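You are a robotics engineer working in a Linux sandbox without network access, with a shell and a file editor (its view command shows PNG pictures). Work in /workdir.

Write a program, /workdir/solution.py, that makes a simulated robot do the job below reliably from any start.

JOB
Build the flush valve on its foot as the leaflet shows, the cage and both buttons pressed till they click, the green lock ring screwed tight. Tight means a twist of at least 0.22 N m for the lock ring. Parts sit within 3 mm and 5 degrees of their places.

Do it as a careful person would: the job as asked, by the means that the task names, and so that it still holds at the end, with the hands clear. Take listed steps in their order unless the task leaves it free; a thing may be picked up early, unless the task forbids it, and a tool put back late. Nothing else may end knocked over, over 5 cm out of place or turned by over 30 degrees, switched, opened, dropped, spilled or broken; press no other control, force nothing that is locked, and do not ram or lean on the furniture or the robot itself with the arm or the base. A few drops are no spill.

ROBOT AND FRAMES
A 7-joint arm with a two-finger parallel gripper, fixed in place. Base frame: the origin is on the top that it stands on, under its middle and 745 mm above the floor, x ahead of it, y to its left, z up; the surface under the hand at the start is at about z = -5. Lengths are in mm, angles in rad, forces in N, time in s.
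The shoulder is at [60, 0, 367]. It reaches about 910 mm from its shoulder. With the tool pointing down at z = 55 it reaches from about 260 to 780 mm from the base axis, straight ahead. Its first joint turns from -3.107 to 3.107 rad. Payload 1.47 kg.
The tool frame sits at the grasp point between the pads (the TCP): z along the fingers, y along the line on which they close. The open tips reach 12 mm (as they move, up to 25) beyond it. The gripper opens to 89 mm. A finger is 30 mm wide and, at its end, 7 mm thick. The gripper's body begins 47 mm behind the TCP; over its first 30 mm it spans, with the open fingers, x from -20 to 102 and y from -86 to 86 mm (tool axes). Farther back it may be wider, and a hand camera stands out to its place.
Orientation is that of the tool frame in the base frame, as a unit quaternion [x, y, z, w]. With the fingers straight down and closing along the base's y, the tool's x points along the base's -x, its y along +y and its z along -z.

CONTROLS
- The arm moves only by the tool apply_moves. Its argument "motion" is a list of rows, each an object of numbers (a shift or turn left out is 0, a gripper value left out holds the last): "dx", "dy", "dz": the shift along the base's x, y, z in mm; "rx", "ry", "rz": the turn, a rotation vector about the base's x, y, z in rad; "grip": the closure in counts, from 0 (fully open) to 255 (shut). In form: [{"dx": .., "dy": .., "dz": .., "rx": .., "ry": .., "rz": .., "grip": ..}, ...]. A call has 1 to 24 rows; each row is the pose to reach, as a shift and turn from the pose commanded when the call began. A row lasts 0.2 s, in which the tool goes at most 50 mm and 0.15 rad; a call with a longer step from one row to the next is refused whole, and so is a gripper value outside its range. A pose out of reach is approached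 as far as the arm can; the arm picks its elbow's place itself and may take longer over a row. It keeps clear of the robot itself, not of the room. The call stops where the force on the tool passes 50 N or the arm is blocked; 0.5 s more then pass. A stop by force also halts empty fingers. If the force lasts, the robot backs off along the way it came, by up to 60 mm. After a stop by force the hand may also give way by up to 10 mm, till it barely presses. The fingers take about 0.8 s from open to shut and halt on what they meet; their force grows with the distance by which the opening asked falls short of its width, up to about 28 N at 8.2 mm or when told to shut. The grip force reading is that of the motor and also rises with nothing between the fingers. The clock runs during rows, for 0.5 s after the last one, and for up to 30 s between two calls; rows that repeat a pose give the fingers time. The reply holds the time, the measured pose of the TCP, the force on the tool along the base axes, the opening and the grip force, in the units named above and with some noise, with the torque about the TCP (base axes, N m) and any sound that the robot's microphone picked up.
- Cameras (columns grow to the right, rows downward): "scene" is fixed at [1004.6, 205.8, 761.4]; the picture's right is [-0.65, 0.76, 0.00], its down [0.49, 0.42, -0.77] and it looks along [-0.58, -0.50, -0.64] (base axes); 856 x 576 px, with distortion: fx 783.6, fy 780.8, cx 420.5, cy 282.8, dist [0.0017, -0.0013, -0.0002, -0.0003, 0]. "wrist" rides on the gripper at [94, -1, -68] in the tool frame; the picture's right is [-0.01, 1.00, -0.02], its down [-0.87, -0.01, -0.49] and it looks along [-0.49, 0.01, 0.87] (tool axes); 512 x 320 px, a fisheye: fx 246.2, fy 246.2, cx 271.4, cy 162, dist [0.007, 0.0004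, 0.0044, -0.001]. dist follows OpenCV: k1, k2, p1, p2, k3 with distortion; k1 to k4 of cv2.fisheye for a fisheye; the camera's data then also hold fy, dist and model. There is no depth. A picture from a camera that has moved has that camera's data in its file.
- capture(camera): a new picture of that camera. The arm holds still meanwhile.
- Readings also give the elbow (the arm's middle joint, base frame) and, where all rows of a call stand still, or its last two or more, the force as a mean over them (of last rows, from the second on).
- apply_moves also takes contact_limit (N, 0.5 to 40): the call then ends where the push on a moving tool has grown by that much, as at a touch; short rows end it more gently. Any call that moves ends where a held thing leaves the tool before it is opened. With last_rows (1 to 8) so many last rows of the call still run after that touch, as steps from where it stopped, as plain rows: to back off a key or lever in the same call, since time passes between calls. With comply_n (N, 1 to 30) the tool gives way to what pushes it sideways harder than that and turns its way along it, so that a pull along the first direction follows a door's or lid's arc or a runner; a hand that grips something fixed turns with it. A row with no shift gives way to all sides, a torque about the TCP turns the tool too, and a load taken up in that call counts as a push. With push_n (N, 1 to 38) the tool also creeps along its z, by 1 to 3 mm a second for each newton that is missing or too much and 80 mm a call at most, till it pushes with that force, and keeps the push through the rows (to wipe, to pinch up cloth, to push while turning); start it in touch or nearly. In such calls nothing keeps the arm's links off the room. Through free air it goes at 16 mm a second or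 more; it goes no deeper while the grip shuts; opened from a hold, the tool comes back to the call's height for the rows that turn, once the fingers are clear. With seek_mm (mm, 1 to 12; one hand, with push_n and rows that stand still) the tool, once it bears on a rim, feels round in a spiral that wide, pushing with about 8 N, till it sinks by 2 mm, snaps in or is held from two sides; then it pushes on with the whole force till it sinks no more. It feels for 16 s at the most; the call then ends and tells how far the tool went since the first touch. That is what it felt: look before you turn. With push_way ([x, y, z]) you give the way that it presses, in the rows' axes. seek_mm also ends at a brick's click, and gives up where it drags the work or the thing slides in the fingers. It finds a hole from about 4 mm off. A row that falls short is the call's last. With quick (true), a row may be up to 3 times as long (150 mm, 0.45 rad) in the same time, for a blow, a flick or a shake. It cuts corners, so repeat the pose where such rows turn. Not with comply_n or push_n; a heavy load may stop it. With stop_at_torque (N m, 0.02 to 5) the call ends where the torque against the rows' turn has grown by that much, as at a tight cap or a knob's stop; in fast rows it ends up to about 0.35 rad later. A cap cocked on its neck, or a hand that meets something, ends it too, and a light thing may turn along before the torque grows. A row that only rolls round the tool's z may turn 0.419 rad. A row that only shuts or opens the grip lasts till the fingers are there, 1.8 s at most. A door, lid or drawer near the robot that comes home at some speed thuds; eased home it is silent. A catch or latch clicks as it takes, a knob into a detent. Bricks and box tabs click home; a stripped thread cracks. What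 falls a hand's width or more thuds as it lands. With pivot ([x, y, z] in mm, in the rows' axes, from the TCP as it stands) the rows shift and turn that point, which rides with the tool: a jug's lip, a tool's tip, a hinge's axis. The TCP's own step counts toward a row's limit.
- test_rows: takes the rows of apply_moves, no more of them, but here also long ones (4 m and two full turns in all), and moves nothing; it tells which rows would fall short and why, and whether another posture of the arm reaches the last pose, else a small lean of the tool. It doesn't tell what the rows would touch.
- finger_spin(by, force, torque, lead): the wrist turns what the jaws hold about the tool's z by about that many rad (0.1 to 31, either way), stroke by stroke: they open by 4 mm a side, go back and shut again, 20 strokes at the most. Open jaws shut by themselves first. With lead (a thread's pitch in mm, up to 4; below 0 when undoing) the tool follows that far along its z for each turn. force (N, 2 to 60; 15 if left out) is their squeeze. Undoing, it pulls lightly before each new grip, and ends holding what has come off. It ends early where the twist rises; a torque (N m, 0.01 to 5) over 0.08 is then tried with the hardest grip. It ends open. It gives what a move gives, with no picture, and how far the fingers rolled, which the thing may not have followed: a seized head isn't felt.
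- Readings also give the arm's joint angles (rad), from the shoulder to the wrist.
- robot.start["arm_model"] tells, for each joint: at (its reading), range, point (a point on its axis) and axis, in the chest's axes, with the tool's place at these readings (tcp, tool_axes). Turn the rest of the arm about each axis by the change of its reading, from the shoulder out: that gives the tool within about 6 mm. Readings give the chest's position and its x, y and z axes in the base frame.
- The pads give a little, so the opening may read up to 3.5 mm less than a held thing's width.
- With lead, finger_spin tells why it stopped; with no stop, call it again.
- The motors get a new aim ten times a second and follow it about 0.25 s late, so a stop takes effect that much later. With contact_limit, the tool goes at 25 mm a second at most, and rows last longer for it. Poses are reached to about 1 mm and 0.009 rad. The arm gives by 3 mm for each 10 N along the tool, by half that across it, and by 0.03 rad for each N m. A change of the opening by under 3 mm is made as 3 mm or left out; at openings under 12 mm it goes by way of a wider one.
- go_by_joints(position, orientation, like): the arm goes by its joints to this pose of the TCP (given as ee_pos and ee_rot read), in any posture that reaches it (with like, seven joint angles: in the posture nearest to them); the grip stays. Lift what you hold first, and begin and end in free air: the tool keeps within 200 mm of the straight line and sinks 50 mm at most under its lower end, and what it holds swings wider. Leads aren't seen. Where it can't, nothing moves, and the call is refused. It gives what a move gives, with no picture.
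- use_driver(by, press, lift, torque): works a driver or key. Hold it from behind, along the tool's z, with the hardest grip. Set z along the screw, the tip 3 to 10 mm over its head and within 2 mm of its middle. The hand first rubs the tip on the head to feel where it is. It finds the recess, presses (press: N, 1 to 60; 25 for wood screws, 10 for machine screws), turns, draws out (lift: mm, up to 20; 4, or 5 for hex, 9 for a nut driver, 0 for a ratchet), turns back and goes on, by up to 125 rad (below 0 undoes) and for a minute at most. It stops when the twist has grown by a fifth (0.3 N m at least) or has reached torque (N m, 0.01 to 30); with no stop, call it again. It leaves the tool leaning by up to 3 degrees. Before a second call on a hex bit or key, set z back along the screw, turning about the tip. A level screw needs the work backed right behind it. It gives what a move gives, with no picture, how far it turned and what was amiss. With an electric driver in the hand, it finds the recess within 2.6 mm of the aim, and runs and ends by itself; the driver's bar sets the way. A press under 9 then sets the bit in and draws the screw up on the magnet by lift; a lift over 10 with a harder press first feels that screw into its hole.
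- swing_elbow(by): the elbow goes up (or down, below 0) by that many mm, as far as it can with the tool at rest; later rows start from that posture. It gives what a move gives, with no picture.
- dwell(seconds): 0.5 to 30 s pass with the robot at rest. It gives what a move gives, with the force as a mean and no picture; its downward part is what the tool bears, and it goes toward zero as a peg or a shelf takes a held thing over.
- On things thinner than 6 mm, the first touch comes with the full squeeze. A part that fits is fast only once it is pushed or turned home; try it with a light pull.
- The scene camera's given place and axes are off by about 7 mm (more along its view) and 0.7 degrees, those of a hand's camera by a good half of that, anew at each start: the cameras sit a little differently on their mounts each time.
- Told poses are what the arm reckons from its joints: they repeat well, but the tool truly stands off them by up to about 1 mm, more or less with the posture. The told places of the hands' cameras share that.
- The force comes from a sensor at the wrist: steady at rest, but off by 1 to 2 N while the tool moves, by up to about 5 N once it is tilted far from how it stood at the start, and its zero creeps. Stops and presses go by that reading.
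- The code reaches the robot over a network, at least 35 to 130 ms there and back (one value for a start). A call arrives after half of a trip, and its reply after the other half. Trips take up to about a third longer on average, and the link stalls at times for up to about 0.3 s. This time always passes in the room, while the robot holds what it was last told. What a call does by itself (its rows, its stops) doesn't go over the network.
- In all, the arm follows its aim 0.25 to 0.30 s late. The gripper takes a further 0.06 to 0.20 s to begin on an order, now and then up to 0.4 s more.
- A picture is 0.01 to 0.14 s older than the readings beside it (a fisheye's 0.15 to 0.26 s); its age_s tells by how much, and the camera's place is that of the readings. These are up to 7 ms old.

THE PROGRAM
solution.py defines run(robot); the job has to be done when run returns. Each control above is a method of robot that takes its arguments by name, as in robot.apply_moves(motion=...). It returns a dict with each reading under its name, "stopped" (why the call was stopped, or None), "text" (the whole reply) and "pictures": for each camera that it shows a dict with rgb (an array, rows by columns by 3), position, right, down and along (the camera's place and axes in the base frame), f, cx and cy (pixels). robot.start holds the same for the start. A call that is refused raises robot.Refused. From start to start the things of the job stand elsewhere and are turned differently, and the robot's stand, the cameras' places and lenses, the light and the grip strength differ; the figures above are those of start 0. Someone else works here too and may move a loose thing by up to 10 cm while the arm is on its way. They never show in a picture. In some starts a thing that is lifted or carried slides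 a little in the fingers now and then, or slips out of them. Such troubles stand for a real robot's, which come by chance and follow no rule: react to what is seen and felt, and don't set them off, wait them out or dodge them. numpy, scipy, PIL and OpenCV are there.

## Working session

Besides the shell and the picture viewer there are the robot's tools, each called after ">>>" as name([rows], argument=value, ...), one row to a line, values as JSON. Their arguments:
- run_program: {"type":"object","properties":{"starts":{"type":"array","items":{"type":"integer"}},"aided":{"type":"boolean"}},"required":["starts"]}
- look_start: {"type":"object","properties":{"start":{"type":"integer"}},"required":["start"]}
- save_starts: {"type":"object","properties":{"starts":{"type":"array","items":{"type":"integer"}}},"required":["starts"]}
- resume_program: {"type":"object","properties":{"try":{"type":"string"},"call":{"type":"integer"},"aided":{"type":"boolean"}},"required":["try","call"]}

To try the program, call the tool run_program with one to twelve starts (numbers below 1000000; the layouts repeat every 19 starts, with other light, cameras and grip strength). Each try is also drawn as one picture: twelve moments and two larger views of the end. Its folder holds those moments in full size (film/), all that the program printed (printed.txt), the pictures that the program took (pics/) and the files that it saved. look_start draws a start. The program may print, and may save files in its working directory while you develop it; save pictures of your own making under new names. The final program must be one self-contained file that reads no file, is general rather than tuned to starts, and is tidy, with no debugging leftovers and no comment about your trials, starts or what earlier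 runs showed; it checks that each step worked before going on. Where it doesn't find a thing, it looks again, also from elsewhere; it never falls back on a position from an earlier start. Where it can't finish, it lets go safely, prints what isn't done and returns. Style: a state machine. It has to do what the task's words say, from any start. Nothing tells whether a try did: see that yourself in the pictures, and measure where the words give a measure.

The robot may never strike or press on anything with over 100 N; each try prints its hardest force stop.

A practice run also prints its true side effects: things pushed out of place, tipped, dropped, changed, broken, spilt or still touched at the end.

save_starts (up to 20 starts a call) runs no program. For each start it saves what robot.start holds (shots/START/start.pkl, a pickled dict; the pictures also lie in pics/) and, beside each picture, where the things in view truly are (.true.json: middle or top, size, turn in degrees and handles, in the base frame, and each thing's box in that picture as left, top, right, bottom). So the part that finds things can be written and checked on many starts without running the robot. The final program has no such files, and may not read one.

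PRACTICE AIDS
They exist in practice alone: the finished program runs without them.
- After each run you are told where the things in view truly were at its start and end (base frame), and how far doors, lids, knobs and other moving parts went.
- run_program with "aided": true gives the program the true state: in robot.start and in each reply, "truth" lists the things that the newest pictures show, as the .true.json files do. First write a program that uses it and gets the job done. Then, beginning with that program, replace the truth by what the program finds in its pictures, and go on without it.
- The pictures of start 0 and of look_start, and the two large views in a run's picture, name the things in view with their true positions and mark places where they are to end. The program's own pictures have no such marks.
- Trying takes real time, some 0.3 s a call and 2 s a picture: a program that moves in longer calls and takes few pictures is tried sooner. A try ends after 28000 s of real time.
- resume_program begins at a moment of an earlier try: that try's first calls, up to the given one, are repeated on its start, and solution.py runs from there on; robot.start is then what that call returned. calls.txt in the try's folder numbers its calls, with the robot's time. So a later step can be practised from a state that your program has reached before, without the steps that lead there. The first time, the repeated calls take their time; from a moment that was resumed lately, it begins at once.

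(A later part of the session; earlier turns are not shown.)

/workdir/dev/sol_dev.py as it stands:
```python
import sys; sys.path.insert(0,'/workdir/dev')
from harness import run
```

View /workdir/runs/071_start7706/film.png

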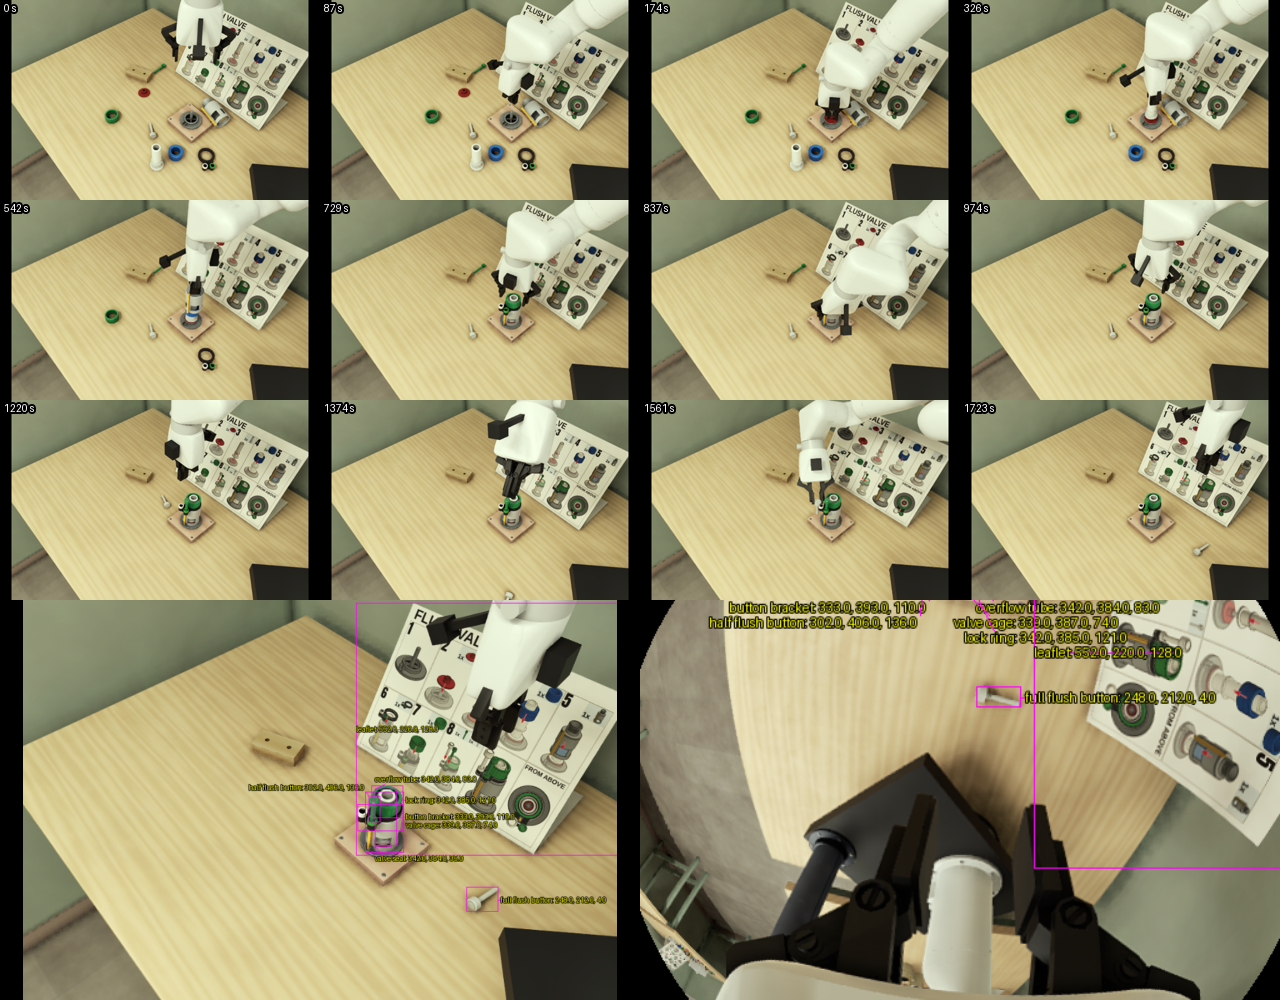

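```bash
cd /workdir
cp dev/sol_dev.py solution.py && cat src/70_job.py
```

```text
# ------------------------------------------------------------------- the job

PATIENCE = 15
TWIST = 0.35


class Job:
    """The state machine: each state is a method that returns the next one."""

    def __init__(self, robot):
        self.arm, self.world = Arm(robot), World()
        self.planner = Planner(self.arm, self.world)
        self.to_do = list(SEATS)
        self.setbacks = 0       # troubles with the present part
        self.calibrated = False
        self.grasp = None       # how the part is taken
        self.grip = None        # the held part's frame in the tool
        self.goal = None        # where the held part is going
        self.fumbles = 0        # troubles since it was taken
        self.at_seat = False    # whether it was over its seat when it was last in the fingers

    def run(self):
        state = self.find_foot
        state = vars(self).pop("first", state)  #DBG
        while state:
            log("==", state.__name__, self.to_do[:1], self)  #DBG
            try:
                state = state()
            except (Trouble, ArithmeticError, LookupError, ValueError, cv2.error) as trouble:
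                print(f"{state.__name__}: {trouble}")
                log("TROUBLE", state.__name__, self.to_do[:1], trouble, "" if isinstance(trouble, Trouble) else "\n" + __import__("traceback").format_exc())  #DBG
                self.setbacks += 1
                if state == self.withdraw:
                    break
                state = self.recover if self.setbacks < PATIENCE else self.withdraw
        print("Not done: " + ", ".join(self.to_do) if self.to_do else "The flush valve is built.")

    # ---- helpers

    @property
    def part(self):
        return self.to_do[0]

    @property
    def loose(self):
        """The things whose places have to be watched."""
        return [name for name in LOOKS
                if name in self.to_do or name == "button stand" or not self.calibrated]

    @property
    def short(self):
        """How far the held part is above its goal."""
        return (self.arm.tool @ self.grip - self.goal)[2, 3]

    @property
    def clicks_due(self):
        """How many catches have to be shut when the present part is home."""
        return sum(name not in self.to_do[1:] for name in CLICKING)

    @property
    def clicked(self):
        return self.part in CLICKING and self.arm.clicks >= self.clicks_due

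    def travel(self, tool):
        if self.grip is None:
            self.arm.follow(self.planner.way(tool))
        else:
            load = apply(self.grip, SHAPES[self.part].points[::3])
            self.arm.follow(self.planner.way(tool, load), 25)

    def overlook(self):
        world = self.world
        world.overview = self.arm.view("scene")
        if "leaflet" not in world.places:
            world.find_leaflet(world.overview)
        world.track(world.overview, self.loose)
        world.discover(world.overview, self.loose)

    def look_down(self):
        world, view = self.world, self.arm.view("wrist")
        world.track(view, self.loose, self.part)
        if self.at_seat and self.part not in world.places:
            height = world.height_over_seat(view, self.part, 0.5)
            if height is not None:
                world.put(self.part, shifted(world.seat(self.part), height * UP), 1)
        world.discover(view, self.loose)

    def viewpoint(self, point, distance, leans=(0, 0.4, -0.4), turns=circle(12)):
        """A handy tool frame from which the wrist camera sees that point, or None."""
        tools = [pose(point, pointing(level(turn), lean)) @ pose([-25, 0, -distance])
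                 for turn in turns for lean in leans]
        return self.planner.cheapest(tools, self.arm.opening)

    def lookout(self, turn, lean=0.0):
        """A tool frame high above everything, turned that far aside from the foot."""
        foot = self.world.places.get("foot")
        ahead = 0 if foot is None else heading(foot[:3, 3] - SHOULDER)
        return aloft(np.clip(ahead + turn, -1.9, 1.6), lean)

    def look_around(self, *names):
        """Look with both cameras from several places, until these things are found."""
        world = self.world
        tools = [self.lookout(*at) for at in itertools.product((0.9, 0, -0.9), (0, 0.7))]
        if self.calibrated and names[0] not in world.places:
            middle = world.seat(names[0])[:3, 3]
            tools[1:1] = [self.viewpoint(middle, 150, turns=side + np.array([-0.5, 0, 0.5]))
                          for side in circle(3)]
        for tool in tools:
            if tool is not None and not world.places.keys() >= set(names):
                with contextlib.suppress(Trouble):
                    self.travel(tool)
                self.overlook()
                self.look_down()
        if names[0] not in world.places:
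            world.refuted.clear()
            self.setbacks += 3
            raise Trouble(f"the {names[0]} is nowhere to be seen")

    def squeeze(self):
        """Shut the fingers on the part. Their tips come forward as they shut, so the hand draws
        back where a wide grasp meets nothing at its width."""
        arm, width = self.arm, self.grasp.width
        if width > 55:
            arm.grip(width - 10)
            if arm.opening < width - 7:
                arm.follow([arm.aim @ pose((tip_length(width) - tip_length(0) - 3) * UP)])
        arm.grip(width - 18 if self.part in SOFT else 0)
        oval = self.part in SOFT and self.grasp.use == "mount" and 3 < arm.opening < width - 0.8
        if oval and self.setbacks < PATIENCE - 4:
            raise Trouble(f"the {self.part} is squeezed out of round from this side")

    def check_hold(self):
        opening, width = self.arm.opening, self.grasp.width
        fits = opening < width + 8 and (opening > width - 7 or self.part in SOFT)
        if opening < 3 or not (fits or self.grasp.use == "fetch"):
            raise Trouble(f"the {self.part} is not in the fingers as planned")

    def straddle(self, height, turn=0.0):
        """Set the open fingers upright around the ring, their tips that high over its seat."""
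        arm, width = self.arm, self.grasp.width
        arm.grip(width + 10)
        tool = pose(apply(self.goal, (height + tip_length(width)) * UP),
                    pointing(level(heading(arm.tool[:3, 1]) + turn), 0))
        above = shifted(tool, (max(0, (arm.tool - tool)[2, 3]) + 4) * UP)
        arm.follow([shifted(arm.tool, 4 * UP), above @ spin(turn / 2), above, tool], 10)

    def let_go(self):
        """Open the fingers a little and back off, as far as the arm can."""
        arm = self.arm
        if self.grip is not None:
            self.at_seat, self.grip = self.world.over_seat(self.part, arm.tool @ self.grip), None
        if arm.opening > 3:
            arm.grip(max(arm.opening, self.grasp.width if self.grasp else 0) + 10)
        if arm.tool[2, 3] < 330:
            arm.run_rows(arm.paced([backed_off(arm.tool, 0), backed_off(arm.tool)], 20))

    # ---- states

    def find_foot(self):
        """Rise clear of everything, take up the arm's plain posture and find the foot."""
        arm = self.arm
        self.overlook()
        arm.follow([shifted(arm.tool, max(0, 390 - arm.tool[2, 3]) * UP)])
        arm.repose(shifted(self.lookout(0), 25 * UP))
        self.look_around("foot", "leaflet")
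        return self.calibrate

    def calibrate(self):
        """Measure the foot, the table's height and both cameras' mounts."""
        arm, world, views = self.arm, self.world, []
        world.doubt = dict.fromkeys(world.places, 20)
        outward = heading(world.places["foot"][:3, 3] - SHOULDER) - np.pi / 2
        for distance, turn, lean in ((190, 0, 0), (105, -1.7, 0), (105, -0.8, 0.4), (105, 1.7, 0),
                                     (105, 0.8, 0.4), (105, 0, -0.35), (85, 0, 0)):
            tool = self.viewpoint(apply(world.places["foot"], 30 * UP), distance, [lean],
                                  outward + turn + np.array([-0.3, 0, 0.3]))
            if tool is not None:
                self.travel(tool)
                views.append(arm.view("wrist"))
                world.centre_foot(views)
                world.align(world.overview)
        if len(views) < 3 or world.fit_foot(views, 4) < 0.4:
            world.refute("foot")
            arm.mounts = {camera: Mount() for camera in arm.mounts}
            raise Trouble("the foot is not where it seemed to be")
        tool = pose(apply(world.places["foot"], (PIN_TOP + tip_length(0)) * UP),
                    pointing(level(outward), 0))
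        self.travel(shifted(tool, 20 * UP))
        arm.grip(0)
        if not arm.feel(shifted(tool, -8 * UP), 3, 1.5):
            raise Trouble("the foot's pin is not where it seemed to be")
        log("pin", arm.tool[:3, 3] - tool[:3, 3])  #DBG
        world.set_table(world.table + arm.tool[2, 3] - tool[2, 3])
        arm.follow([shifted(tool, 40 * UP)])
        world.fit_foot(views, 0)
        self.calibrated = True
        for view in views:
            world.track(view, self.loose)
        world.align(world.overview)
        log("scene", arm.mounts["scene"].error * [1, 1, 1, 57, 57, 57])  #DBG
        return self.locate

    def locate(self):
        self.grasp = None
        self.overlook()
        self.look_around(self.part)
        return self.inspect if self.setbacks > 1 else self.approach

    def inspect(self):
        """After repeated trouble, see the part and its neighbours from yet another side."""
        middle = apply(self.world.places[self.part], SHAPES[self.part].middle)
        tool = self.viewpoint(middle, 130, (0, 0.4, -0.4, 0.8, -0.8),
                              2.4 * self.setbacks + np.array([-0.7, 0, 0.7]))
        if tool is not None:
            self.travel(tool)
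            self.look_down()
            self.look_around(self.part)
        return self.approach

    def approach(self):
        """Hover over the part until a close look confirms the planned grasp."""
        arm, world = self.arm, self.world
        self.grasp = self.planner.grasp(self.part)
        for _ in range(4):
            self.travel(backed_off(self.grasp.tool))
            arm.grip(self.grasp.opening)
            self.look_down()
            if self.part not in world.places:
                raise Trouble(f"the {self.part} is no longer there")
            self.grasp = self.planner.grasp(self.part)
            distance, angle = apart(arm.tool, backed_off(self.grasp.tool))
            if distance < 12 and angle < 0.2 and world.doubt[self.part] < 2:
                return self.pick
        raise Trouble(f"the {self.part} cannot be made out")

    def pick(self):
        arm, world, grasp = self.arm, self.world, self.grasp
        arm.follow([backed_off(grasp.tool)])
        arm.grip(grasp.opening)
        if arm.feel(backed_off(grasp.tool, 0), 6) or arm.feel(grasp.tool, 6):
            if apart(arm.tool, grasp.tool)[0] > 3:
                raise Trouble("the fingers met something")
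            arm.follow([shifted(arm.tool, 0.7 * UP)])
        if not world.still_there(arm.view("wrist"), self.part) and self.setbacks < 3:
            raise Trouble(f"the {self.part} has moved")
        self.squeeze()
        del world.places[self.part]
        self.check_hold()
        self.grip, self.fumbles = inv(arm.tool) @ grasp.place, 0
        log("picked", arm.opening, self.grip[:3, 3], self.grip[:3, 2])  #DBG
        if world.over_seat(self.part, grasp.place):
            self.goal = world.seat(self.part)
            return self.insert
        arm.follow([backed_off(grasp.tool, 0), backed_off(grasp.tool)], 20)
        return self.carry

    def carry(self):
        """Bring the part over its goal, and see there how it sits in the fingers."""
        arm, mounting = self.arm, self.grasp.use == "mount"
        rise = (SEATS[self.part].travel + HOVER if mounting else 45) * UP
        for _ in range(3):
            self.check_hold()
            cost, self.goal = self.planner.goal(self.part, self.grasp, self.grip, arm.tool)
            if cost > TOO_DEAR:
                raise Trouble(f"the {self.part} cannot be placed as it is held")
            self.travel(shifted(self.goal @ inv(self.grip), rise))
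            narrowed = min(1, arm.opening / self.grasp.width) if self.part in SOFT else 1
            squash = inv(self.grip) @ np.diag([1, narrowed, 1, 1]) @ self.grip
            fit = find_in_hand(arm.view("wrist"), self.part, arm.tool, arm.tool @ self.grip @ squash,
                               0.03 if self.fumbles else 0.25)
            if fit.support > 0.3:
                self.grip = inv(arm.tool) @ fit.frame @ inv(squash)
            elif mounting:
                raise Trouble(f"the {self.part} cannot be made out in the fingers")
            distance, angle = apart(arm.tool, shifted(self.goal @ inv(self.grip), rise))
            if distance < 10 and angle < 0.15:
                arm.follow([shifted(self.goal @ inv(self.grip), rise - 8 * UP)])
                return self.insert if mounting else self.set_down
        raise Trouble(f"the {self.part} keeps sliding")

    def set_down(self):
        arm = self.arm
        arm.feel(shifted(self.goal @ inv(self.grip), -10 * UP), 3, 3)
        log("down", self.short)  #DBG
        if self.grasp.use != "turn":
            self.world.put(self.part, self.goal, 4)
        self.let_go()
        self.look_down()
        self.planner.set_downs[self.part, self.grasp.use] += 1
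        if self.planner.set_downs[self.part, self.grasp.use] > 4:
            raise Trouble(f"the {self.part} does not stay as it is put")
        return self.locate

    def insert(self):
        """Lower the part to its seat, feeling for the way past each rim that it meets."""
        arm, seat = self.arm, SEATS[self.part]
        turns = [0.04, -0.04, 0.09, -0.09, 0] if self.part in KEYED else []
        slack, stuck_at = seat.slack, np.inf
        for _ in range(16):
            before = self.short
            arm.feel(shifted(arm.aim, -(before + 5) * UP), 5, 3)
            log("feel", (arm.tool @ self.grip - self.goal)[:3, 3])  #DBG
            if self.short < slack or self.clicked:
                break
            if self.short < before - 2:
                continue
            if turns and self.short < 15:
                lifted = shifted(arm.tool, 1.5 * UP)
                turned = shifted(self.goal @ spin(turns.pop(0)) @ inv(self.grip),
                                 (self.short + 1.5) * UP)
                arm.run_rows([lifted, between(lifted, turned, 0.5), turned, turned])
                if abs(arm.torque[2]) > 0.25:   # it does not turn, so it has found its keyway
                    arm.run_rows([lifted, lifted])
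                    slack = self.short
            elif self.short < stuck_at - 1:
                stuck_at = self.short
                arm.seek(seat.push)
                log("seek", (arm.tool @ self.grip - self.goal)[:3, 3])  #DBG
            else:
                break
        self.check_hold()
        if not (self.clicked or -3.3 < self.short < slack + 1.5):
            raise Trouble(f"the {self.part} does not go in")
        if self.part in SOCKETS and not self.clicked:
            return self.touch_button
        return {"valve cage": self.press, "lock ring": self.take_ring}.get(self.part, self.verify)

    def touch_button(self):
        """Leave the button standing in its socket and set the shut finger tips on its head."""
        arm = self.arm
        self.let_go()
        self.world.put(self.part, shifted(self.goal, 2 * UP), 1)
        top = self.world.seat(self.part) @ pose((64 + tip_length(0)) * UP)
        tools = [pose(top[:3, 3], pointing(level(heading(top[:3, 1]) + half + turn), 0))
                 for half in circle(2) for turn in (0, -0.5, 0.5)]
        tool = tools[self.planner.prices([np.array(tools)], 0, [self.part]).argmin()]
        arm.grip(0)
        self.travel(shifted(tool, 22 * UP))
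        if not arm.feel(shifted(tool, -4 * UP), 3, 3):
            raise Trouble(f"the {self.part} does not stand in its socket")
        log("touch", (arm.tool - tool)[:3, 3])  #DBG
        return self.press

    def press(self):
        self.arm.press(self.clicks_due)
        if not self.clicked:
            raise Trouble(f"the {self.part} does not click")
        return self.verify

    def take_ring(self):
        """Take the ring afresh, from straight above and high enough to clear the sockets."""
        height = np.clip(self.short, 0, 6) + 14
        self.at_seat, self.grip = True, None
        self.straddle(height)
        return self.screw

    def screw(self):
        arm = self.arm
        for _ in range(4):
            was = arm.tool  #DBG
            arm.call("finger_spin", by=31, force=20, torque=TWIST, lead=2)
            log("spin", (arm.tool - was)[:3, 3], arm.stopped or None)  #DBG
            if arm.clicks < self.clicks_due:
                return self.press_cage_again
            if "torque asked" in arm.stopped:
                return self.verify
            if arm.stopped:
                break
        raise Trouble("the lock ring has not come tight")

    def press_cage_again(self):
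        """The cage was heard to pop out: press it home by the ring and the bracket."""
        arm = self.arm
        height = (arm.tool - self.goal)[2, 3] - tip_length(self.grasp.width)
        askew = heading(self.world.places["foot"][:3, 1]) - heading(arm.tool[:3, 1])
        self.straddle(2, arm.joints[6] + wrap(2 * (askew - arm.joints[6])) / 2)
        arm.grip(0)
        arm.feel(shifted(arm.tool, -10 * UP), 3, 3)
        arm.press(self.clicks_due)
        self.straddle(np.clip(height, 14, 20))
        if arm.clicks < self.clicks_due:
            raise Trouble("the valve cage does not click again")
        return self.screw

    def verify(self):
        """Let go and see that the part sits on its seat."""
        arm, world = self.arm, self.world
        self.let_go()
        height = world.height_over_seat(arm.view("wrist"), self.part, 0.25)
        if not (self.clicked if self.part in CLICKING else height is not None and abs(height) < 3):
            raise Trouble(f"the {self.part} is not on its seat")
        arm.clicks = min(arm.clicks, self.clicks_due)
        world.put(self.part, self.goal, 0.5)
        self.at_seat, self.setbacks = False, 0
        if self.to_do.pop(0) == "lock ring":
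            return self.gauge_sockets
        return self.locate if self.to_do else self.withdraw

    def gauge_sockets(self):
        """The bracket turns a little as the ring is tightened: see where it has ended."""
        world, name, views = self.world, "button bracket", []
        place = world.places[name]
        for side in (-1, 1):
            turns = heading(place[:3, 1]) + np.pi + side * np.array([0.3, 0.7, 1.1, 1.5])
            tool = self.viewpoint(apply(place, (30, 0, 20)), 80, turns=turns)
            if tool is not None:
                self.travel(tool)
                views.append(self.arm.view("wrist"))
        fit = Fit(SHAPES[name], place, views, [0.5, 0.5, 0.1, 0, 0, 0.05], others=world.others(name))
        refine([fit])
        log("sockets", len(views), fit.support, fit.moved * [1, 1, 1, 57, 57, 57])  #DBG
        if fit.support > 0.25:
            world.put(name, fit.frame, 0.5)
        return self.locate

    def recover(self):
        """Try again with a held part, then put it back; with none, look for it anew."""
        arm, world = self.arm, self.world
        arm.call("dwell", seconds=1.5)
        if self.grip is None:
            if self.grasp:
                self.planner.failures.append(self.grasp.tool)
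        elif arm.opening > 3:
            self.fumbles += 1
            if self.fumbles > 1:
                self.grasp = self.grasp._replace(use="fetch")
            if self.fumbles < 4:
                part, seat = arm.tool @ self.grip, world.seat(self.part)
                rise = SEATS[self.part].travel + HOVER - (part - seat)[2, 3]
                rise = rise if world.over_seat(self.part, part) else 15
                arm.follow([shifted(arm.tool, rise * UP)], 8)
                return self.carry
            arm.feel(shifted(arm.tool, (world.table - arm.tool[2, 3]) * UP), 3)
        self.let_go()
        self.look_down()
        return self.locate if self.calibrated else self.find_foot

    def withdraw(self):
        """Put down whatever is held and take the hand away from the work."""
        arm = self.arm
        if self.grip is not None and arm.opening > 3:
            arm.feel(shifted(arm.tool, (self.world.table - arm.tool[2, 3]) * UP), 3)
        if self.to_do:
            self.let_go()
        self.travel(self.lookout(0))


def run(robot):
    Job(robot).run()
```

>>> run_program(starts=[7706], aided=true)

```text
start 7706: the program ran to its end; ended at 2237 s after 1085 calls; force stops 0; side effects: none; picture: runs/072_start7706/film.png
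truly, at the start (base frame, mm): valve seal middle [477.0, 572.0, 3.0], turned 144.0 degrees; overflow tube middle [167.0, 488.0, 48.0], turned -102.0 degrees; float middle [207.0, 431.0, 10.0], turned 42.0 degrees; button bracket middle [200.0, 329.0, 6.0], turned -83.0 degrees; valve cage middle [382.0, 304.0, 24.0], turned 124.0 degrees; lock ring middle [340.0, 671.0, 8.0], turned 52.0 degrees; full flush button middle [295.0, 521.0, 4.0], turned 73.0 degrees; half flush button middle [618.0, 525.0, 2.0], turned 71.0 degrees; leaflet middle [542.0, 235.0, 128.0], turned -132.0 degrees
truly, at the end (base frame, mm): valve seal middle [342.0, 385.0, 35.0], turned 148.0 degrees; overflow tube middle [342.0, 386.0, 83.0], turned -108.0 degrees; button bracket middle [333.0, 393.0, 110.0], turned -131.0 degrees; valve cage middle [339.0, 387.0, 74.0], turned -132.0 degrees; lock ring middle [342.0, 385.0, 121.0], turned 51.0 degrees; full flush button middle [193.0, 494.0, 28.0], turned -27.0 degrees; half flush button middle [301.0, 405.0, 136.0], turned 114.0 degrees; leaflet middle [542.0, 235.0, 128.0], turned -132.0 degrees
verify: the valve seal is not on its seat
verify: the valve seal is not on its seat
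verify: the overflow tube is not on its seat
verify: the overflow tube is not on its seat
verify: the overflow tube is not on its seat
insert: the overflow tube does not go in
verify: the overflow tube is not on its seat
pick: the valve cage has moved
insert: the button bracket does not go in
verify: the button bracket is not on its seat
verify: the button bracket is not on its seat
approach: the button bracket is no longer there
pick: the button bracket is not in the fingers as planned
verify: the button bracket is not on its seat
approach: the button bracket is no longer there
verify: the button bracket is not on its seat
verify: the lock ring is not on its seat
approach: the lock ring is no longer there
approach: the lock ring is no longer there
approach: the lock ring is no longer there
approach: the lock ring is no longer there
approach: the lock ring is no longer there
insert: the lock ring does not go in
insert: the half flush button does not go in
insert: the full flush button does not go in
insert: the full flush button does not go in
insert: the full flush button does not go in
insert: the full flush button does not go in
insert: the full flush button does not go in
insert: the full flush button does not go in
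insert: the full flush button does not go in
insert: the full flush button does not go in
touch_button: the full flush button does not stand in its socket
touch_button: the full flush button does not stand in its socket
carry: the part slipped out of the fingers
insert: the full flush button does not go in
carry: the full flush button cannot be made out in the fingers
set_down: the full flush button does not stay as it is put
approach: the full flush button is no longer there
Not done: full flush button
```

```bash
cd /workdir; head -60 runs/072_start7706/log.txt | cut -c1-250; ./sm '072_start7706' | cut -c1-260 | head -60
```

```text
== find_foot ['valve seal'] call 0 cpu 0
   view 1 scene
found s valve seal 0.97 [505.2  570.48   2.5 ] 1.00
found s float 0.96 [223.95 425.73   9.  ] 1.00
found s lock ring 0.99 [362.9  672.74   6.9 ] 1.00
found s button bracket 0.91 [215.53 320.9    5.  ] 1.00
found s foot 0.54 [362.89 377.66  30.35] 1.00
found s valve cage 0.54 [391.17 297.48  40.41] 0.00
found s overflow tube 0.62 [183.16 485.32  47.25] 1.00
found s full flush button 0.58 [315.39 517.63   3.26] 0.13
found s button stand 0.45 [602.5  603.09   8.15] 1.00
   # 2 apply {'n': 4} 29.90 [288.3, 396.2, 389.9] F [-0.3, 0.1, -0.3] o 88.90 
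   # 3 go_by {} 33.00 [272.6, 265.3, 391.6] F [-0.1, 0.3, -0.2] o 88.90 
way 391.60 spare 38.01 53.01 q [ 1.6  -0.47 -0.    2.37 -0.    1.24 -0.  ]
   # 4 apply {'n': 10} 35.60 [49.7, 340.0, 366.9] F [-0.1, 0.2, 0.0] o 88.90 
   view 5 scene
track s valve seal share 1.00 was 0.97 score 0.97 at [505.13 570.5    2.5 ] up 1.00 moved 0.07
track s float share 1.00 was 0.96 score 0.96 at [223.94 425.74   9.  ] up 1.00 moved 0.01
track s lock ring share 1.00 was 0.99 score 0.99 at [362.89 672.72   6.9 ] up 1.00 moved 0.02
track s overflow tube share 1.00 was 0.62 score 0.62 at [183.14 485.31  47.25] up 1.00 moved 0.02
track s full flush button share 1.00 was 0.58 score 0.58 at [315.39 517.63   3.26] up 0.13 moved 0.03
track s button stand share 1.00 was 0.47 score 0.47 at [602.74 602.83   8.15] up 1.00 moved 0.35
found s half flush button 0.89 [653.01 521.13   1.51] 0.08
   view 6 wrist
way 366.90 spare 10.23 53.08 q [ 1.6  -0.23 -0.    2.49  0.    0.18 -0.  ]
   # 7 apply {'n': 10} 39.60 [44.8, 514.3, 367.2] F [-0.2, 0.4, 0.2] o 88.90 
   view 8 scene
track s lock ring share 0.64 was 0.81 score 0.81 at [362.65 673.22   6.9 ] up 1.00 moved 0.55
track s button bracket share 1.00 was 0.92 score 0.92 at [215.51 320.91   5.  ] up 1.00 moved 0.02
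   view 9 wrist
way 367.20 spare 14.79 60.00 q [ 0.89 -0.47 -0.    2.37 -0.    1.24 -0.  ]
   # 10 apply {'n': 12} 43.10 [273.0, 264.9, 367.3] F [0.0, 0.1, 0.0] o 88.90 
   view 11 scene
track s foot share 0.98 was 0.57 score 0.57 at [363.1  377.62  30.35] up 1.00 moved 0.22
track s valve seal share 1.00 was 0.97 score 0.97 at [505.09 570.46   2.5 ] up 1.00 moved 0.07
track s float share 1.00 was 0.96 score 0.96 at [223.94 425.73   9.  ] up 1.00 moved 0.01
track s lock ring share 1.00 was 0.99 score 0.99 at [362.9  672.74   6.9 ] up 1.00 moved 0.54
track s overflow tube share 1.00 was 0.62 score 0.62 at [183.15 485.32  47.25] up 1.00 moved 0.02
track s button bracket share 1.00 was 0.91 score 0.91 at [215.54 320.91   5.  ] up 1.00 moved 0.02
track s half flush button share 1.00 was 0.89 score 0.89 at [652.91 521.22   1.51] up 0.08 moved 0.13
track s full flush button share 1.00 was 0.58 score 0.58 at [315.36 517.62   3.26] up 0.13 moved 0.03
track s button stand share 1.00 was 0.47 score 0.47 at [602.6  603.09   8.15] up 1.00 moved 0.29
   view 12 wrist
track w valve cage share 0.47 was 0.42 score 0.42 at [389.3  306.58  29.83] up 0.00 moved 13.54
== calibrate ['valve seal'] call 12 cpu 32
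way 367.30 spare 45.00 60.00 q [ 0.89  0.12 -0.    2.24 -0.    0.78 -0.  ]
   # 13 apply {'n': 8} 46.70 [347.5, 358.2, 215.0] F [0.0, -0.1, 0.0] o 88.90 
   view 14 wrist
way 215.00 spare 45.00 60.00 q [ 0.98  0.36 -0.    2.2  -0.    0.57  1.48]
   # 15 apply {'n': 16} 50.80 [329.5, 397.8, 130.3] F [-0.1, 0.0, 0.2] o 88.90 
   view 16 wrist
way 130.30 spare 41.76 60.00 q [ 1.19  0.36 -0.04  2.3  -0.81  0.53  2.08]
   # 17 apply {'n': 8} 53.40 [288.2, 399.0, 111.5] F [-0.1, -0.5, 0.0] o 88.90 
   view 18 wrist
way 111.50 spare 38.21 60.00 q [ 0.87  0.36 -0.    2.21 -0.    0.57 -1.42]
   # 19 apply {'n': 20} 58.50 [351.6, 372.0, 123.6] F [0.1, -0.4, 0.2] o 88.90 
   # 20 apply {'n': 7} 60.50 [367.0, 367.0, 129.7] F [0.2, 0.0, -0.2] o 88.90 
   view 21 wrist
way 129.70 spare 18.86 33.86 q [ 0.67  0.35  0.04  2.33  0.85  0.5  -2.05]
   # 22 apply {'n': 8} 63.10 [377.2, 327.9, 112.7] F [-0.2, -0.1, -0.2] o 88.90 
## 072_start7706
35 seal mount 17: L0.85 TRUE(-2 -2 -0 t0) H0.33/0.60 SLID(6,0) f41.5 f41.3 s0.6 f0.6 V0.79/0.79/4.9 
   !verify the valve seal is not on its seat V0.80/0.82/5.6 
60 seal mount 17: L0.62 f1.0 V0.79/0.76/4.7 
   !verify the valve seal is not on its seat V0.81/0.87/5.0 
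80 seal mount 17: L0.65 f1.5 s0.6 f0.6 V0.82/0.90/0.5 
107 tube mount 28: L0.84 TRUE(3 -0 1 t0) H0.64/0.60 f36.5 f36.5 s10.9 f10.9 s1.0 f1.0 V0.55/0.32/-4.6 
   !verify the overflow tube is not on its seat V0.55/0.42/-4.3 
134 tube mount 28: L0.78 f1.5 V0.58/0.29/-8.2 
   !verify the overflow tube is not on its seat V0.56/0.42/-11.7 
155 tube mount 28: L0.43 f0.3 V0.69/0.64/3.4 
   !verify the overflow tube is not on its seat V0.74/0.79/5.2 V0.75/0.54/-3.4 
175 tube mount 28: L0.69 f-4.2 
   !insert the overflow tube does not go in TRUE(-4 -0 5 t2) H0.36/0.49 SLID(6,2) f12.8 f12.7 s-0.9 f-0.9 V0.75/0.59/-3.2 
   !verify the overflow tube is not on its seat V0.75/0.57/-7.0 
205 tube mount 28: L0.54 f3.4 V0.77/0.72/1.5 
219 float mount 48: L0.97 TRUE(-1 -3 -0 t0) H0.23/0.71 SLID(5,1) f73.3 f1.4 V0.68/0.99/0.1 
239 cage fetch 37: L0.79 H0.44/0.60 d-0.1 
260 cage stand 58: L0.29 
   !pick the valve cage has moved 
277 cage stand 58: L0.90 H0.41/0.67 SLID(7,2) d-0.9 
301 cage mount 37: L0.79 TRUE(2 -2 0 t1) H0.50/0.66 f68.5 f68.5 s1.6 f1.6 snap V0.67/0.29/-5.1 
330 bracket mount 54: L0.88 H0.20/0.76 SLID(6,0) f27.6 f25.9 s23.6 f23.3 s23.1 f23.1 
   !insert the button bracket does not go in TRUE(-1 -9 3 t26) H0.19/0.59 SLID(2,25) TRUE(-3 -6 -1 t1) H0.87/0.91 SLID(0,1) f29.8 f29.7 s17.5 f17.4 s5.9 f5.8 f6.6 f5.8 f5.4 f8.0 f7.7 f6.3 f8.2 s4.2 f4.2 V0.56/0.44/-3.1 
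   !verify the button bracket is not on its seat V0.57/0.47/2.5 
387 bracket mount 54: L0.56 f2.4 V0.08/0.32/6.7 
   !verify the button bracket is not on its seat V0.82/0.85/3.1 V0.40/0.33/-4.8 
   !approach the button bracket is no longer there V0.41/0.45/-7.6 V0.67/0.56/-3.4 
431 bracket mount 54: L0.55 
   !pick the button bracket is not in the fingers as planned V0.82/0.86/2.7 
454 bracket mount 54: L0.51 f3.4 V0.24/0.24/1.4 
   !verify the button bracket is not on its seat V0.37/0.42/-2.1 V0.80/0.89/1.6 V0.40/0.29/-3.3 
   !approach the button bracket is no longer there V0.43/0.48/-9.1 V0.67/0.52/-5.0 
496 bracket mount 54: L0.53 f1.6 V0.11/0.33/0.6 
   !verify the button bracket is not on its seat V0.80/0.86/3.4 
523 bracket mount 54: L0.68 f1.9 V0.78/0.85/0.8 
540 ring mount 49: L0.99 H0.31/0.76 SLID(6,0) f21.0 f21.0 s8.0 f8.0 spin-5.6 spin0.1T V0.52/0.42/6.4 
   !verify the lock ring is not on its seat V0.65/0.54/0.5 
   !approach the lock ring is no longer there V0.47/0.54/-2.8 V0.63/0.70/-5.9 V0.45/0.43/2.1 
   !approach the lock ring is no longer there V0.51/0.44/0.1 
   !approach the lock ring is no longer there V0.64/0.59/2.6 
   !approach the lock ring is no longer there V0.42/0.66/-0.6 V0.46/0.51/-2.9 V0.78/0.91/-2.7 V0.64/0.56/8.0 V0.66/0.37/-2.5 
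   !approach the lock ring is no longer there V0.64/0.55/-6.6 
650 ring mount 49: L0.57 f-6.6 
   !insert the lock ring does not go in pop TRUE(-6 -1 6 t0) H0.50/0.62 SLID(10,0) TRUE(-3 -5 -2 t1) H0.76/0.76 f12.5 f12.4 s3.0 f3.0 spin0.1T snap spin1.7T V0.69/0.37/0.7 S0.47/0.0 
703 half fetch 62.90: L0.95 H0.46/0.60 d-0.2 
726 half mount 15: L0.95 TRUE(-0 -0 2 t3) H0.45/0.75 SLID(6,0) f12.8 f12.8 s9.4 f9.3 s-5.5 f-5.4 
   !insert the half flush button does not go in TRUE(-2 -5 7 t5) H0.40/0.54 SLID(5,2) f3.7 t0.0 snap V0.72/0.56/-0.1 
768 full mount 21: L0.60 TRUE(-1 1 2 t3) H0.33/0.44 f13.7 f13.6 s-39.1 f-4.9 
   !insert the full flush button does not go in TRUE(0 -1 2 t1) H0.32/0.43 SLID(18,6) TRUE(10 -1 14 t7) H0.52/0.62 SLID(12,1) TRUE(8 -2 3 t6) H0.68/0.69 f-5.0 
   !insert the full flush button does not go in TRUE(-6 -2 -5 t-6) H0.60/0.68 SLID(5,8) d5.5 
812 full mount 21: L0.80 H0.47/0.52 f13.2 f13.2 s-21.8 f-5.1 
   !insert the full flush button does not go in H0.20/0.43 SLID(2,1) f14.1 f14.3 s-21.3 f-5.2 
   !insert the full flush button does not go in TRUE(3 2 -2 t1) H0.21/0.61 SLID(8,0) d1.9 
858 full mount 21: L0.90 TRUE(-1 1 1 t3) H0.48/0.38 f14.0 f14.0 s-19.5 f-4.7 
   !insert the full flush button does not go in TRUE(1 -3 3 t4) H0.40/0.30 f12.0 f-4.4 
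   !insert the full flush button does not go in TRUE(4 -0 3 t6) H0.23/0.33 d-0.3 
896 full mount 21: L0.87 H0.44/0.43 f14.0 f14.0 s-19.9 f-5.7 
   !insert the full flush button does not go in TRUE(2 -2 3 t6) H0.34/0.30 f-4.6 
   !insert the full flush button does not go in TRUE(4 2 2 t6) H0.24/0.26 d-0.6 
```

```bash
cd /workdir && cat src/40_world.py
```

```text
class World:
    """What is known of where things are."""

    def __init__(self):
        self.table = -5.0
        self.places = {}
        self.doubt = {}
        self.overview = None
        self.pixels = {}
        self.refuted = []
        self.ground = [SHOULDER[:2]]

    def others(self, *left_out):
        return [(SHAPES[name], frame) for name, frame in self.places.items()
                if name not in left_out]

    def masking(self, name):
        """The things that may hide this one or be taken for it."""
        return self.others(name, "foot") if LOOKS[name].colour in VIVID else self.others(name)

    def put(self, name, frame, doubt):
        self.places[name], self.doubt[name] = frame, doubt
        if doubt < 3 or name == "leaflet":
            self.ground.append(frame[:2, 3])

    def note(self, view, name, frame):
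        self.put(name, frame, view.doubt(frame))
        if not view.fisheye:
            self.pixels[name] = view.project(apply(frame, SHAPES[name].middle))

    def refute(self, name):
        self.refuted.append((name, apply(self.places.pop(name), SHAPES[name].middle)))

    def gap(self, centres, radii, left_out=()):
        """For each row of balls, the least distance to the things on the table."""
        things = [(SHAPES[name], frame, self.doubt[name]) for name, frame in self.places.items()
                  if name not in left_out]
        if "leaflet" in self.places:
            things.append((WALL, self.places["leaflet"], 0))
        least = np.full(centres.shape[:-1], 60.0)
        radii = np.broadcast_to(radii, least.shape)
        for shape, frame, doubt in things:
            near = norm(centres - apply(frame, shape.middle), axis=-1) < shape.span + radii + 60
            distance = shape.distance(frame, centres[near]) - radii[near] - doubt
            least[near] = np.minimum(least[near], distance)
        return least.min(-1)

    def free_spots(self, name, near):
        """A few roomy spots of bare table in easy reach, with a cost for each."""
        spots = np.array([(SHOULDER + reach * level(angle)) * (1, 1, 0) + self.table * UP
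                          for reach in range(290, 590, 30) for angle in circle(90)])
        hull = cv2.convexHull(np.array(self.ground, np.float32))
        spots = spots[[cv2.pointPolygonTest(hull, spot[:2], True) > -60 for spot in spots]]
        columns = spots[:, None] + np.outer([10, 60, 110], UP)
        room = np.minimum(self.gap(columns, 55, [name]),
                          PEDESTAL.distance(np.eye(4), columns).min(1) - 80)
        around = [reach * level(angle) for reach in (15, 30, 45, 60) for angle in circle(16)]
        patches = (spots[:, None] + around).reshape(-1, 3)
        view = self.overview
        clutter = np.maximum.reduce([norm(view.grain, axis=2), *view.colours.values()])
        clutter = cv2.remap(clutter, view.project(patches).astype(np.float32).reshape(len(spots), -1, 2),
                            None, cv2.INTER_LINEAR)
        clutter = np.where(view.shows(patches, self.others()).reshape(clutter.shape), clutter, 0.35)
        cost = (5 * ramp(-room, -45, 0) ** 2 + np.maximum(-room, 0) + 5 * clutter.mean(1)
                + (norm(spots - near, axis=1) + norm(spots - self.places["foot"][:3, 3], axis=1)) / 300)
        if "leaflet" in self.places:    # it stands at the wall, facing the table's open edge
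            cost += 2.5 * ramp(apply(inv(self.places["leaflet"]), spots)[:, 0], 220, 450)
        chosen = []
        for index in np.argsort(cost):
            if len(chosen) < 3 and all(norm(spots[index] - spots[i]) > 70 for i in chosen):
                chosen.append(index)
        return spots[chosen], cost[chosen] - cost.min()

    @staticmethod
    def turned(name, frame, angles):
        """The frame turned about the upright through the thing's middle."""
        if abs(frame[2, 2]) > 0.999 and name not in KEYED:
            return [frame]
        middle = pose(apply(frame, SHAPES[name].middle))
        return [middle @ spin(angle) @ inv(middle) @ frame for angle in angles]

    @staticmethod
    def propped(view, name, frame, rise):
        """Ways to lie on or against something that look much like frame in the picture."""
        middle = apply(frame, SHAPES[name].middle)
        spot = view.on_level(view.project(middle), middle[2] + rise)[0]
        return [pose(spot, rot(tilt * level(angle))) @ pose(-middle) @ frame
                for tilt, angle in [(0, 0), *itertools.product((0.3, 0.6), circle(8))]]

    def lies_flat(self, name, frame):
        """Whether the thing rests on the table alone."""
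        return any(abs(rest[2, 2] - frame[2, 2]) < 0.002
                   and abs(self.table + rest[2, 3] - frame[2, 3]) < 2 for rest in LOOKS[name].rests)

    def share_buried(self, name, frame, doubt):
        """How much of a part would have to be inside the foot."""
        if name not in SEATS or "foot" not in self.places:
            return 0.0
        gaps = SHAPES["foot"].distance(self.places["foot"], apply(frame, SHAPES[name].points))
        return (gaps < -doubt - self.doubt["foot"]).mean()

    def home_in(self, view, name, frames, reach):
        """How well the best place near these frames agrees with the picture, and that place."""
        shape, others = SHAPES[name], self.others(name)
        likeness, frame = match(view, shape, frames, reach, self.masking(name))
        if likeness < 0.25:
            return 0.0, frame
        if name == "valve cage":
            frame = find_rib(view, frame, np.pi, others)
        frames = self.turned(name, frame, np.linspace(-0.12, 0.12, 7))
        likeness, frame = match(view, shape, frames, 8, self.masking(name))
        free, roll = not self.lies_flat(name, frame), 0.05 * (name in KEYED)
        turns = [0.1 * free, 0.1 * free, roll] if abs(frame[2, 2]) > 0.7 else [roll, 0.1 * free, 0.5]
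        fit = Fit(shape, frame, [view], [15, 15, 5 * free, *turns],
                  rot(UP * heading(frame[:3, 2])), others)
        refine([fit], (6, 5) * free + (4, 3, 2, 2) if view.fisheye else (2, 2))
        odds = 0.9 ** free * (1 - min(0.5, self.share_buried(name, fit.frame, view.doubt(frame))))
        return likeness * ramp(fit.support, 0.15, 0.85) ** 0.7 * odds, fit.frame

    def search(self, view, name, pixels):
        """The best place for the thing near any of these pixels, in any way that it may rest."""
        shape, rests, found = SHAPES[name], LOOKS[name].rests, []
        for pixel, rest in itertools.product(pixels, rests):
            middle = apply(rest, shape.middle)
            spot = view.on_level(pixel, self.table + middle[2])[0]
            frames = self.turned(name, shifted(rest, spot - middle), circle(19))
            likeness, frame = match(view, shape, frames, 0.7 * shape.span + 8, self.masking(name))
            misses = sum(other == name and norm(apply(frame, shape.middle) - point) < 25
                         for other, point in self.refuted)
            odds = 0.75 ** (misses * (view.doubt(frame) > 2)) * 0.88 ** (rest is not rests[0])
            found.append((likeness * odds, frame, odds))
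        results = [(0.0, None)]
        for likeness, frame, odds in sorted(found, key=first, reverse=True)[:3]:
            score, frame = self.home_in(view, name, self.turned(name, frame, circle(36)), 12)
            results.append((score * odds, frame))
            if (name in SEATS and likeness > max(0.35, 0.5 * max(results, key=first)[0])
                    and score < 0.85 and self.gap(apply(frame, shape.points)[None], 0, [name]) < 3):
                for rise in (7, 18, 30):
                    score, seen = self.home_in(view, name, self.propped(view, name, frame, rise), 12)
                    results.append((score * odds, seen))
        return max(results, key=first)

    def share_seen(self, view, name):
        """How much of the thing, at its known place, the picture should show."""
        points = apply(self.places[name], SHAPES[name].points)
        return view.shows(points, self.others(name)).mean()

    def still_there(self, view, name):
        """Whether the picture shows the thing at its known place, by its colours or its edges."""
        shape, frame = SHAPES[name], self.places[name]
        fit = Fit(shape, frame, [view], [1, 1, 1, 0, 0, 0], others=self.others(name))
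        refine([fit], (4, 3, 2))
        log("last look", fit.support, match(view, shape, [frame], 3)[0])  #DBG
        return fit.support > 0.5 or match(view, shape, [frame], 3)[0] > 0.3

    def find_leaflet(self, view):
        """Find the leaflet by the coloured patches of its drawings."""
        patches = apply(PAGE, [(0, y, z) for _, y, z in PRINT])
        paper = apply(PAGE, [(0, y, z) for y in (-200, -120, -40, 40, 120, 200)
                             for z in (10, 140, 295)])
        turns = np.array([rot(UP * angle) for angle in circle(180)])
        frames = []
        for (colour, _, _), patch in zip(PRINT, patches):
            mask = (view.colours[colour] > 0.5).astype(np.uint8)
            _, _, stats, centres = cv2.connectedComponentsWithStats(mask)
            for centre in centres[np.argsort(-stats[:, 4])[1:16]]:
                spot = view.on_level(centre, self.table + patch[2])[0]
                frames += [pose(spot - turn @ patch, turn) for turn in turns]
        if not frames:
            return False
        frames = np.array(frames)

        def sample(colour, points):
            world = np.einsum("nij,pj->npi", frames[:, :3, :3], points) + frames[:, None, :3, 3]
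            image = cv2.GaussianBlur(view.colours[colour], (0, 0), 2)
            return cv2.remap(image, view.project(world).astype(np.float32), None,
                             cv2.INTER_LINEAR).mean(1)

        score = np.mean([sample(p[0], patch[None]) for p, patch in zip(PRINT, patches)], axis=0)
        score *= np.sqrt(sample("white", paper))
        fit = Fit(SHAPES["leaflet"], frames[score.argmax()], [view], [9, 9, 0.3, 0, 0, 0.1])
        refine([fit], (6, 4, 3, 2))
        if score.max() > 0.33 and fit.support > 0.25:
            self.put("leaflet", shifted(fit.frame, UP * (self.table - fit.frame[2, 3])), 8)
        return "leaflet" in self.places

    def track(self, view, names, target=None):
        """Check the known ones of these things against the picture, the target most closely."""
        for name in [name for name in names if name in self.places]:
            frame = self.places[name]
            doubt, share = view.doubt(frame), self.share_seen(view, name)
            too_far = doubt > 2.8 and (view.fisheye or not self.lies_flat(name, frame))
            if too_far or share < (0.1 if name == target else 0.45):
                continue
            best = self.home_in(view, name, [frame], 6 + 1.5 * max(doubt, self.doubt[name]))
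            was = best[0]  #DBG
            if name == target or (best[0] < 0.5 and share > 0.75):
                score, seen = self.search(view, name, [view.project(apply(frame, SHAPES[name].middle))])
                best = max(best, (score - 0.03, seen), key=first)
            score, seen = best
            log("track", "w" if view.fisheye else "s", name, "share", share, "was", was, "score", score, "at", apply(seen, SHAPES[name].middle), "up", seen[2, 2], "moved", apart(seen, frame)[0])  #DBG
            if score < 0.25:
                if share > 0.5 + score:
                    self.refute(name)
            elif doubt < self.doubt[name] + 0.5 or apart(seen, frame)[0] > 2 * doubt:
                self.note(view, name, seen)

    def discover(self, view, names):
        """Look for those of these things whose place is unknown, the plainest first."""
        missing = [name for name in names if name not in self.places]
        for needed in (0.65, 0.45):
            for name in list(missing):
                pixels = blobs(view, LOOKS[name], self.table + 15, self.masking(name))
                score, frame = self.search(view, name, pixels)
                if score < 0.4 or (view.fisheye and view.doubt(frame) > 4.5):
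                    missing.remove(name)
                elif score > needed:
                    log("found", "w" if view.fisheye else "s", name, score, apply(frame, SHAPES[name].middle), frame[2, 2])  #DBG
                    missing.remove(name)
                    self.note(view, name, frame)

    def seat(self, name):
        """Where the part belongs."""
        if name in SOCKETS:
            rise = SEATS[name].home - SEATS["button bracket"].home
            return self.places["button bracket"] @ pose([*SOCKETS[name], rise])
        return shifted(self.places["foot"], SEATS[name].home * UP)

    def over_seat(self, name, frame):
        return upright(frame) and norm((frame - self.seat(name))[:2, 3]) < 15

    def height_over_seat(self, view, name, needed):
        """How far above its seat the picture shows the part; None if it is not there."""
        shape, seat = SHAPES[name], self.seat(name)
        frames = [shifted(seat, rise * UP) for rise in np.arange(0, SEATS[name].travel, 3)]
        likeness, frame = match(view, shape, frames, 1)
        slack = [0.3, 0.3, 5, 0, 0, 0.05 * (name in KEYED)]
        fits = [Fit(shape, start, [view], slack, others=self.others(name))
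                for start in (seat, shifted(seat, (frame - seat)[2, 3] * UP))]
        refine(fits)
        fit = max(fits, key=lambda fit: fit.support)
        log("on seat", name, likeness, fit.support, (fit.frame - seat)[:3, 3], fit.moved[5] * 57)  #DBG
        return (fit.frame - seat)[2, 3] if min(likeness, 1.3 * fit.support) > needed else None

    def align(self, view):
        """Correct the fixed camera, and the rough places seen by it, from those known well."""
        middles = {name: apply(self.places[name], SHAPES[name].middle)
                   for name in self.pixels if name in self.places}
        sure = [name for name in middles if self.doubt[name] < 3]

        def misses(error):
            camera = view.told @ twist(error)
            seen = [view.project(middles[name], camera) - self.pixels[name] for name in sure]
            return np.r_[np.ravel(seen), error / (1.4 * Mount.PLAY)]

        view.mount.error = least_squares(misses, view.mount.error, loss="soft_l1", x_scale="jac").x
        for name in set(middles) - set(sure):
            spot = view.on_level(self.pixels[name], middles[name][2])[0]
            self.put(name, shifted(self.places[name], spot - middles[name]), 8)
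        self.find_leaflet(view)

    def centre_foot(self, views):
        """Make the foot's place and the mount of these views agree roughly."""
        shape, mount = SHAPES["foot"], views[0].mount
        frames = self.turned("foot", self.places["foot"], (-0.05, 0, 0.05))
        middle = apply(self.places["foot"], shape.middle)
        pixels = [view.project(apply(match(view, shape, frames, 40)[1], shape.middle)) for view in views]

        def misses(guess):
            spot, error = middle + [*guess[6:], 0], twist(guess[:6])
            seen = [view.project(spot, view.told @ error) for view in views]
            return np.r_[np.subtract(seen, pixels).ravel() / 2, guess[:6] / Mount.PLAY]

        guess = least_squares(misses, np.r_[mount.error, 0, 0], loss="soft_l1", x_scale="jac").x
        mount.error = guess[:6]
        self.put("foot", shifted(self.places["foot"], [*guess[6:], 0]), 2.5)

    def fit_foot(self, views, rise):
        """Fit the foot and the mount of these views; rise is the slack in the table's height."""
        mount, results = views[0].mount, []
        before = mount.error
        for angle in circle(4):
            mount.error = before
            fit = Fit(SHAPES["foot"], self.places["foot"] @ spin(angle), views,
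                      [9, 9, rise, 0, 0, 0.2], others=self.others("foot"))
            refine([fit], (7, 5, 4, 3, 2, 2), mount)
            notch = Fit(NOTCH, fit.frame, views, np.zeros(6), others=[(fit.shape, fit.frame)])
            refine([notch], (2,))
            results.append((fit.support + 0.2 * notch.support, fit.frame, mount.error))
        support, frame, mount.error = max(results, key=first)
        self.set_table(frame[2, 3])
        self.put("foot", frame, 0.5)
        log("foot", frame[:3, 3], np.degrees(heading(frame[:3, 0])), np.array([r[0] for r in results]), mount.error * [1, 1, 1, 57, 57, 57])  #DBG
        return support

    def set_table(self, height):
        for name, frame in self.places.items():
            self.places[name] = shifted(frame, (height - self.table) * UP)
        self.table = height
```

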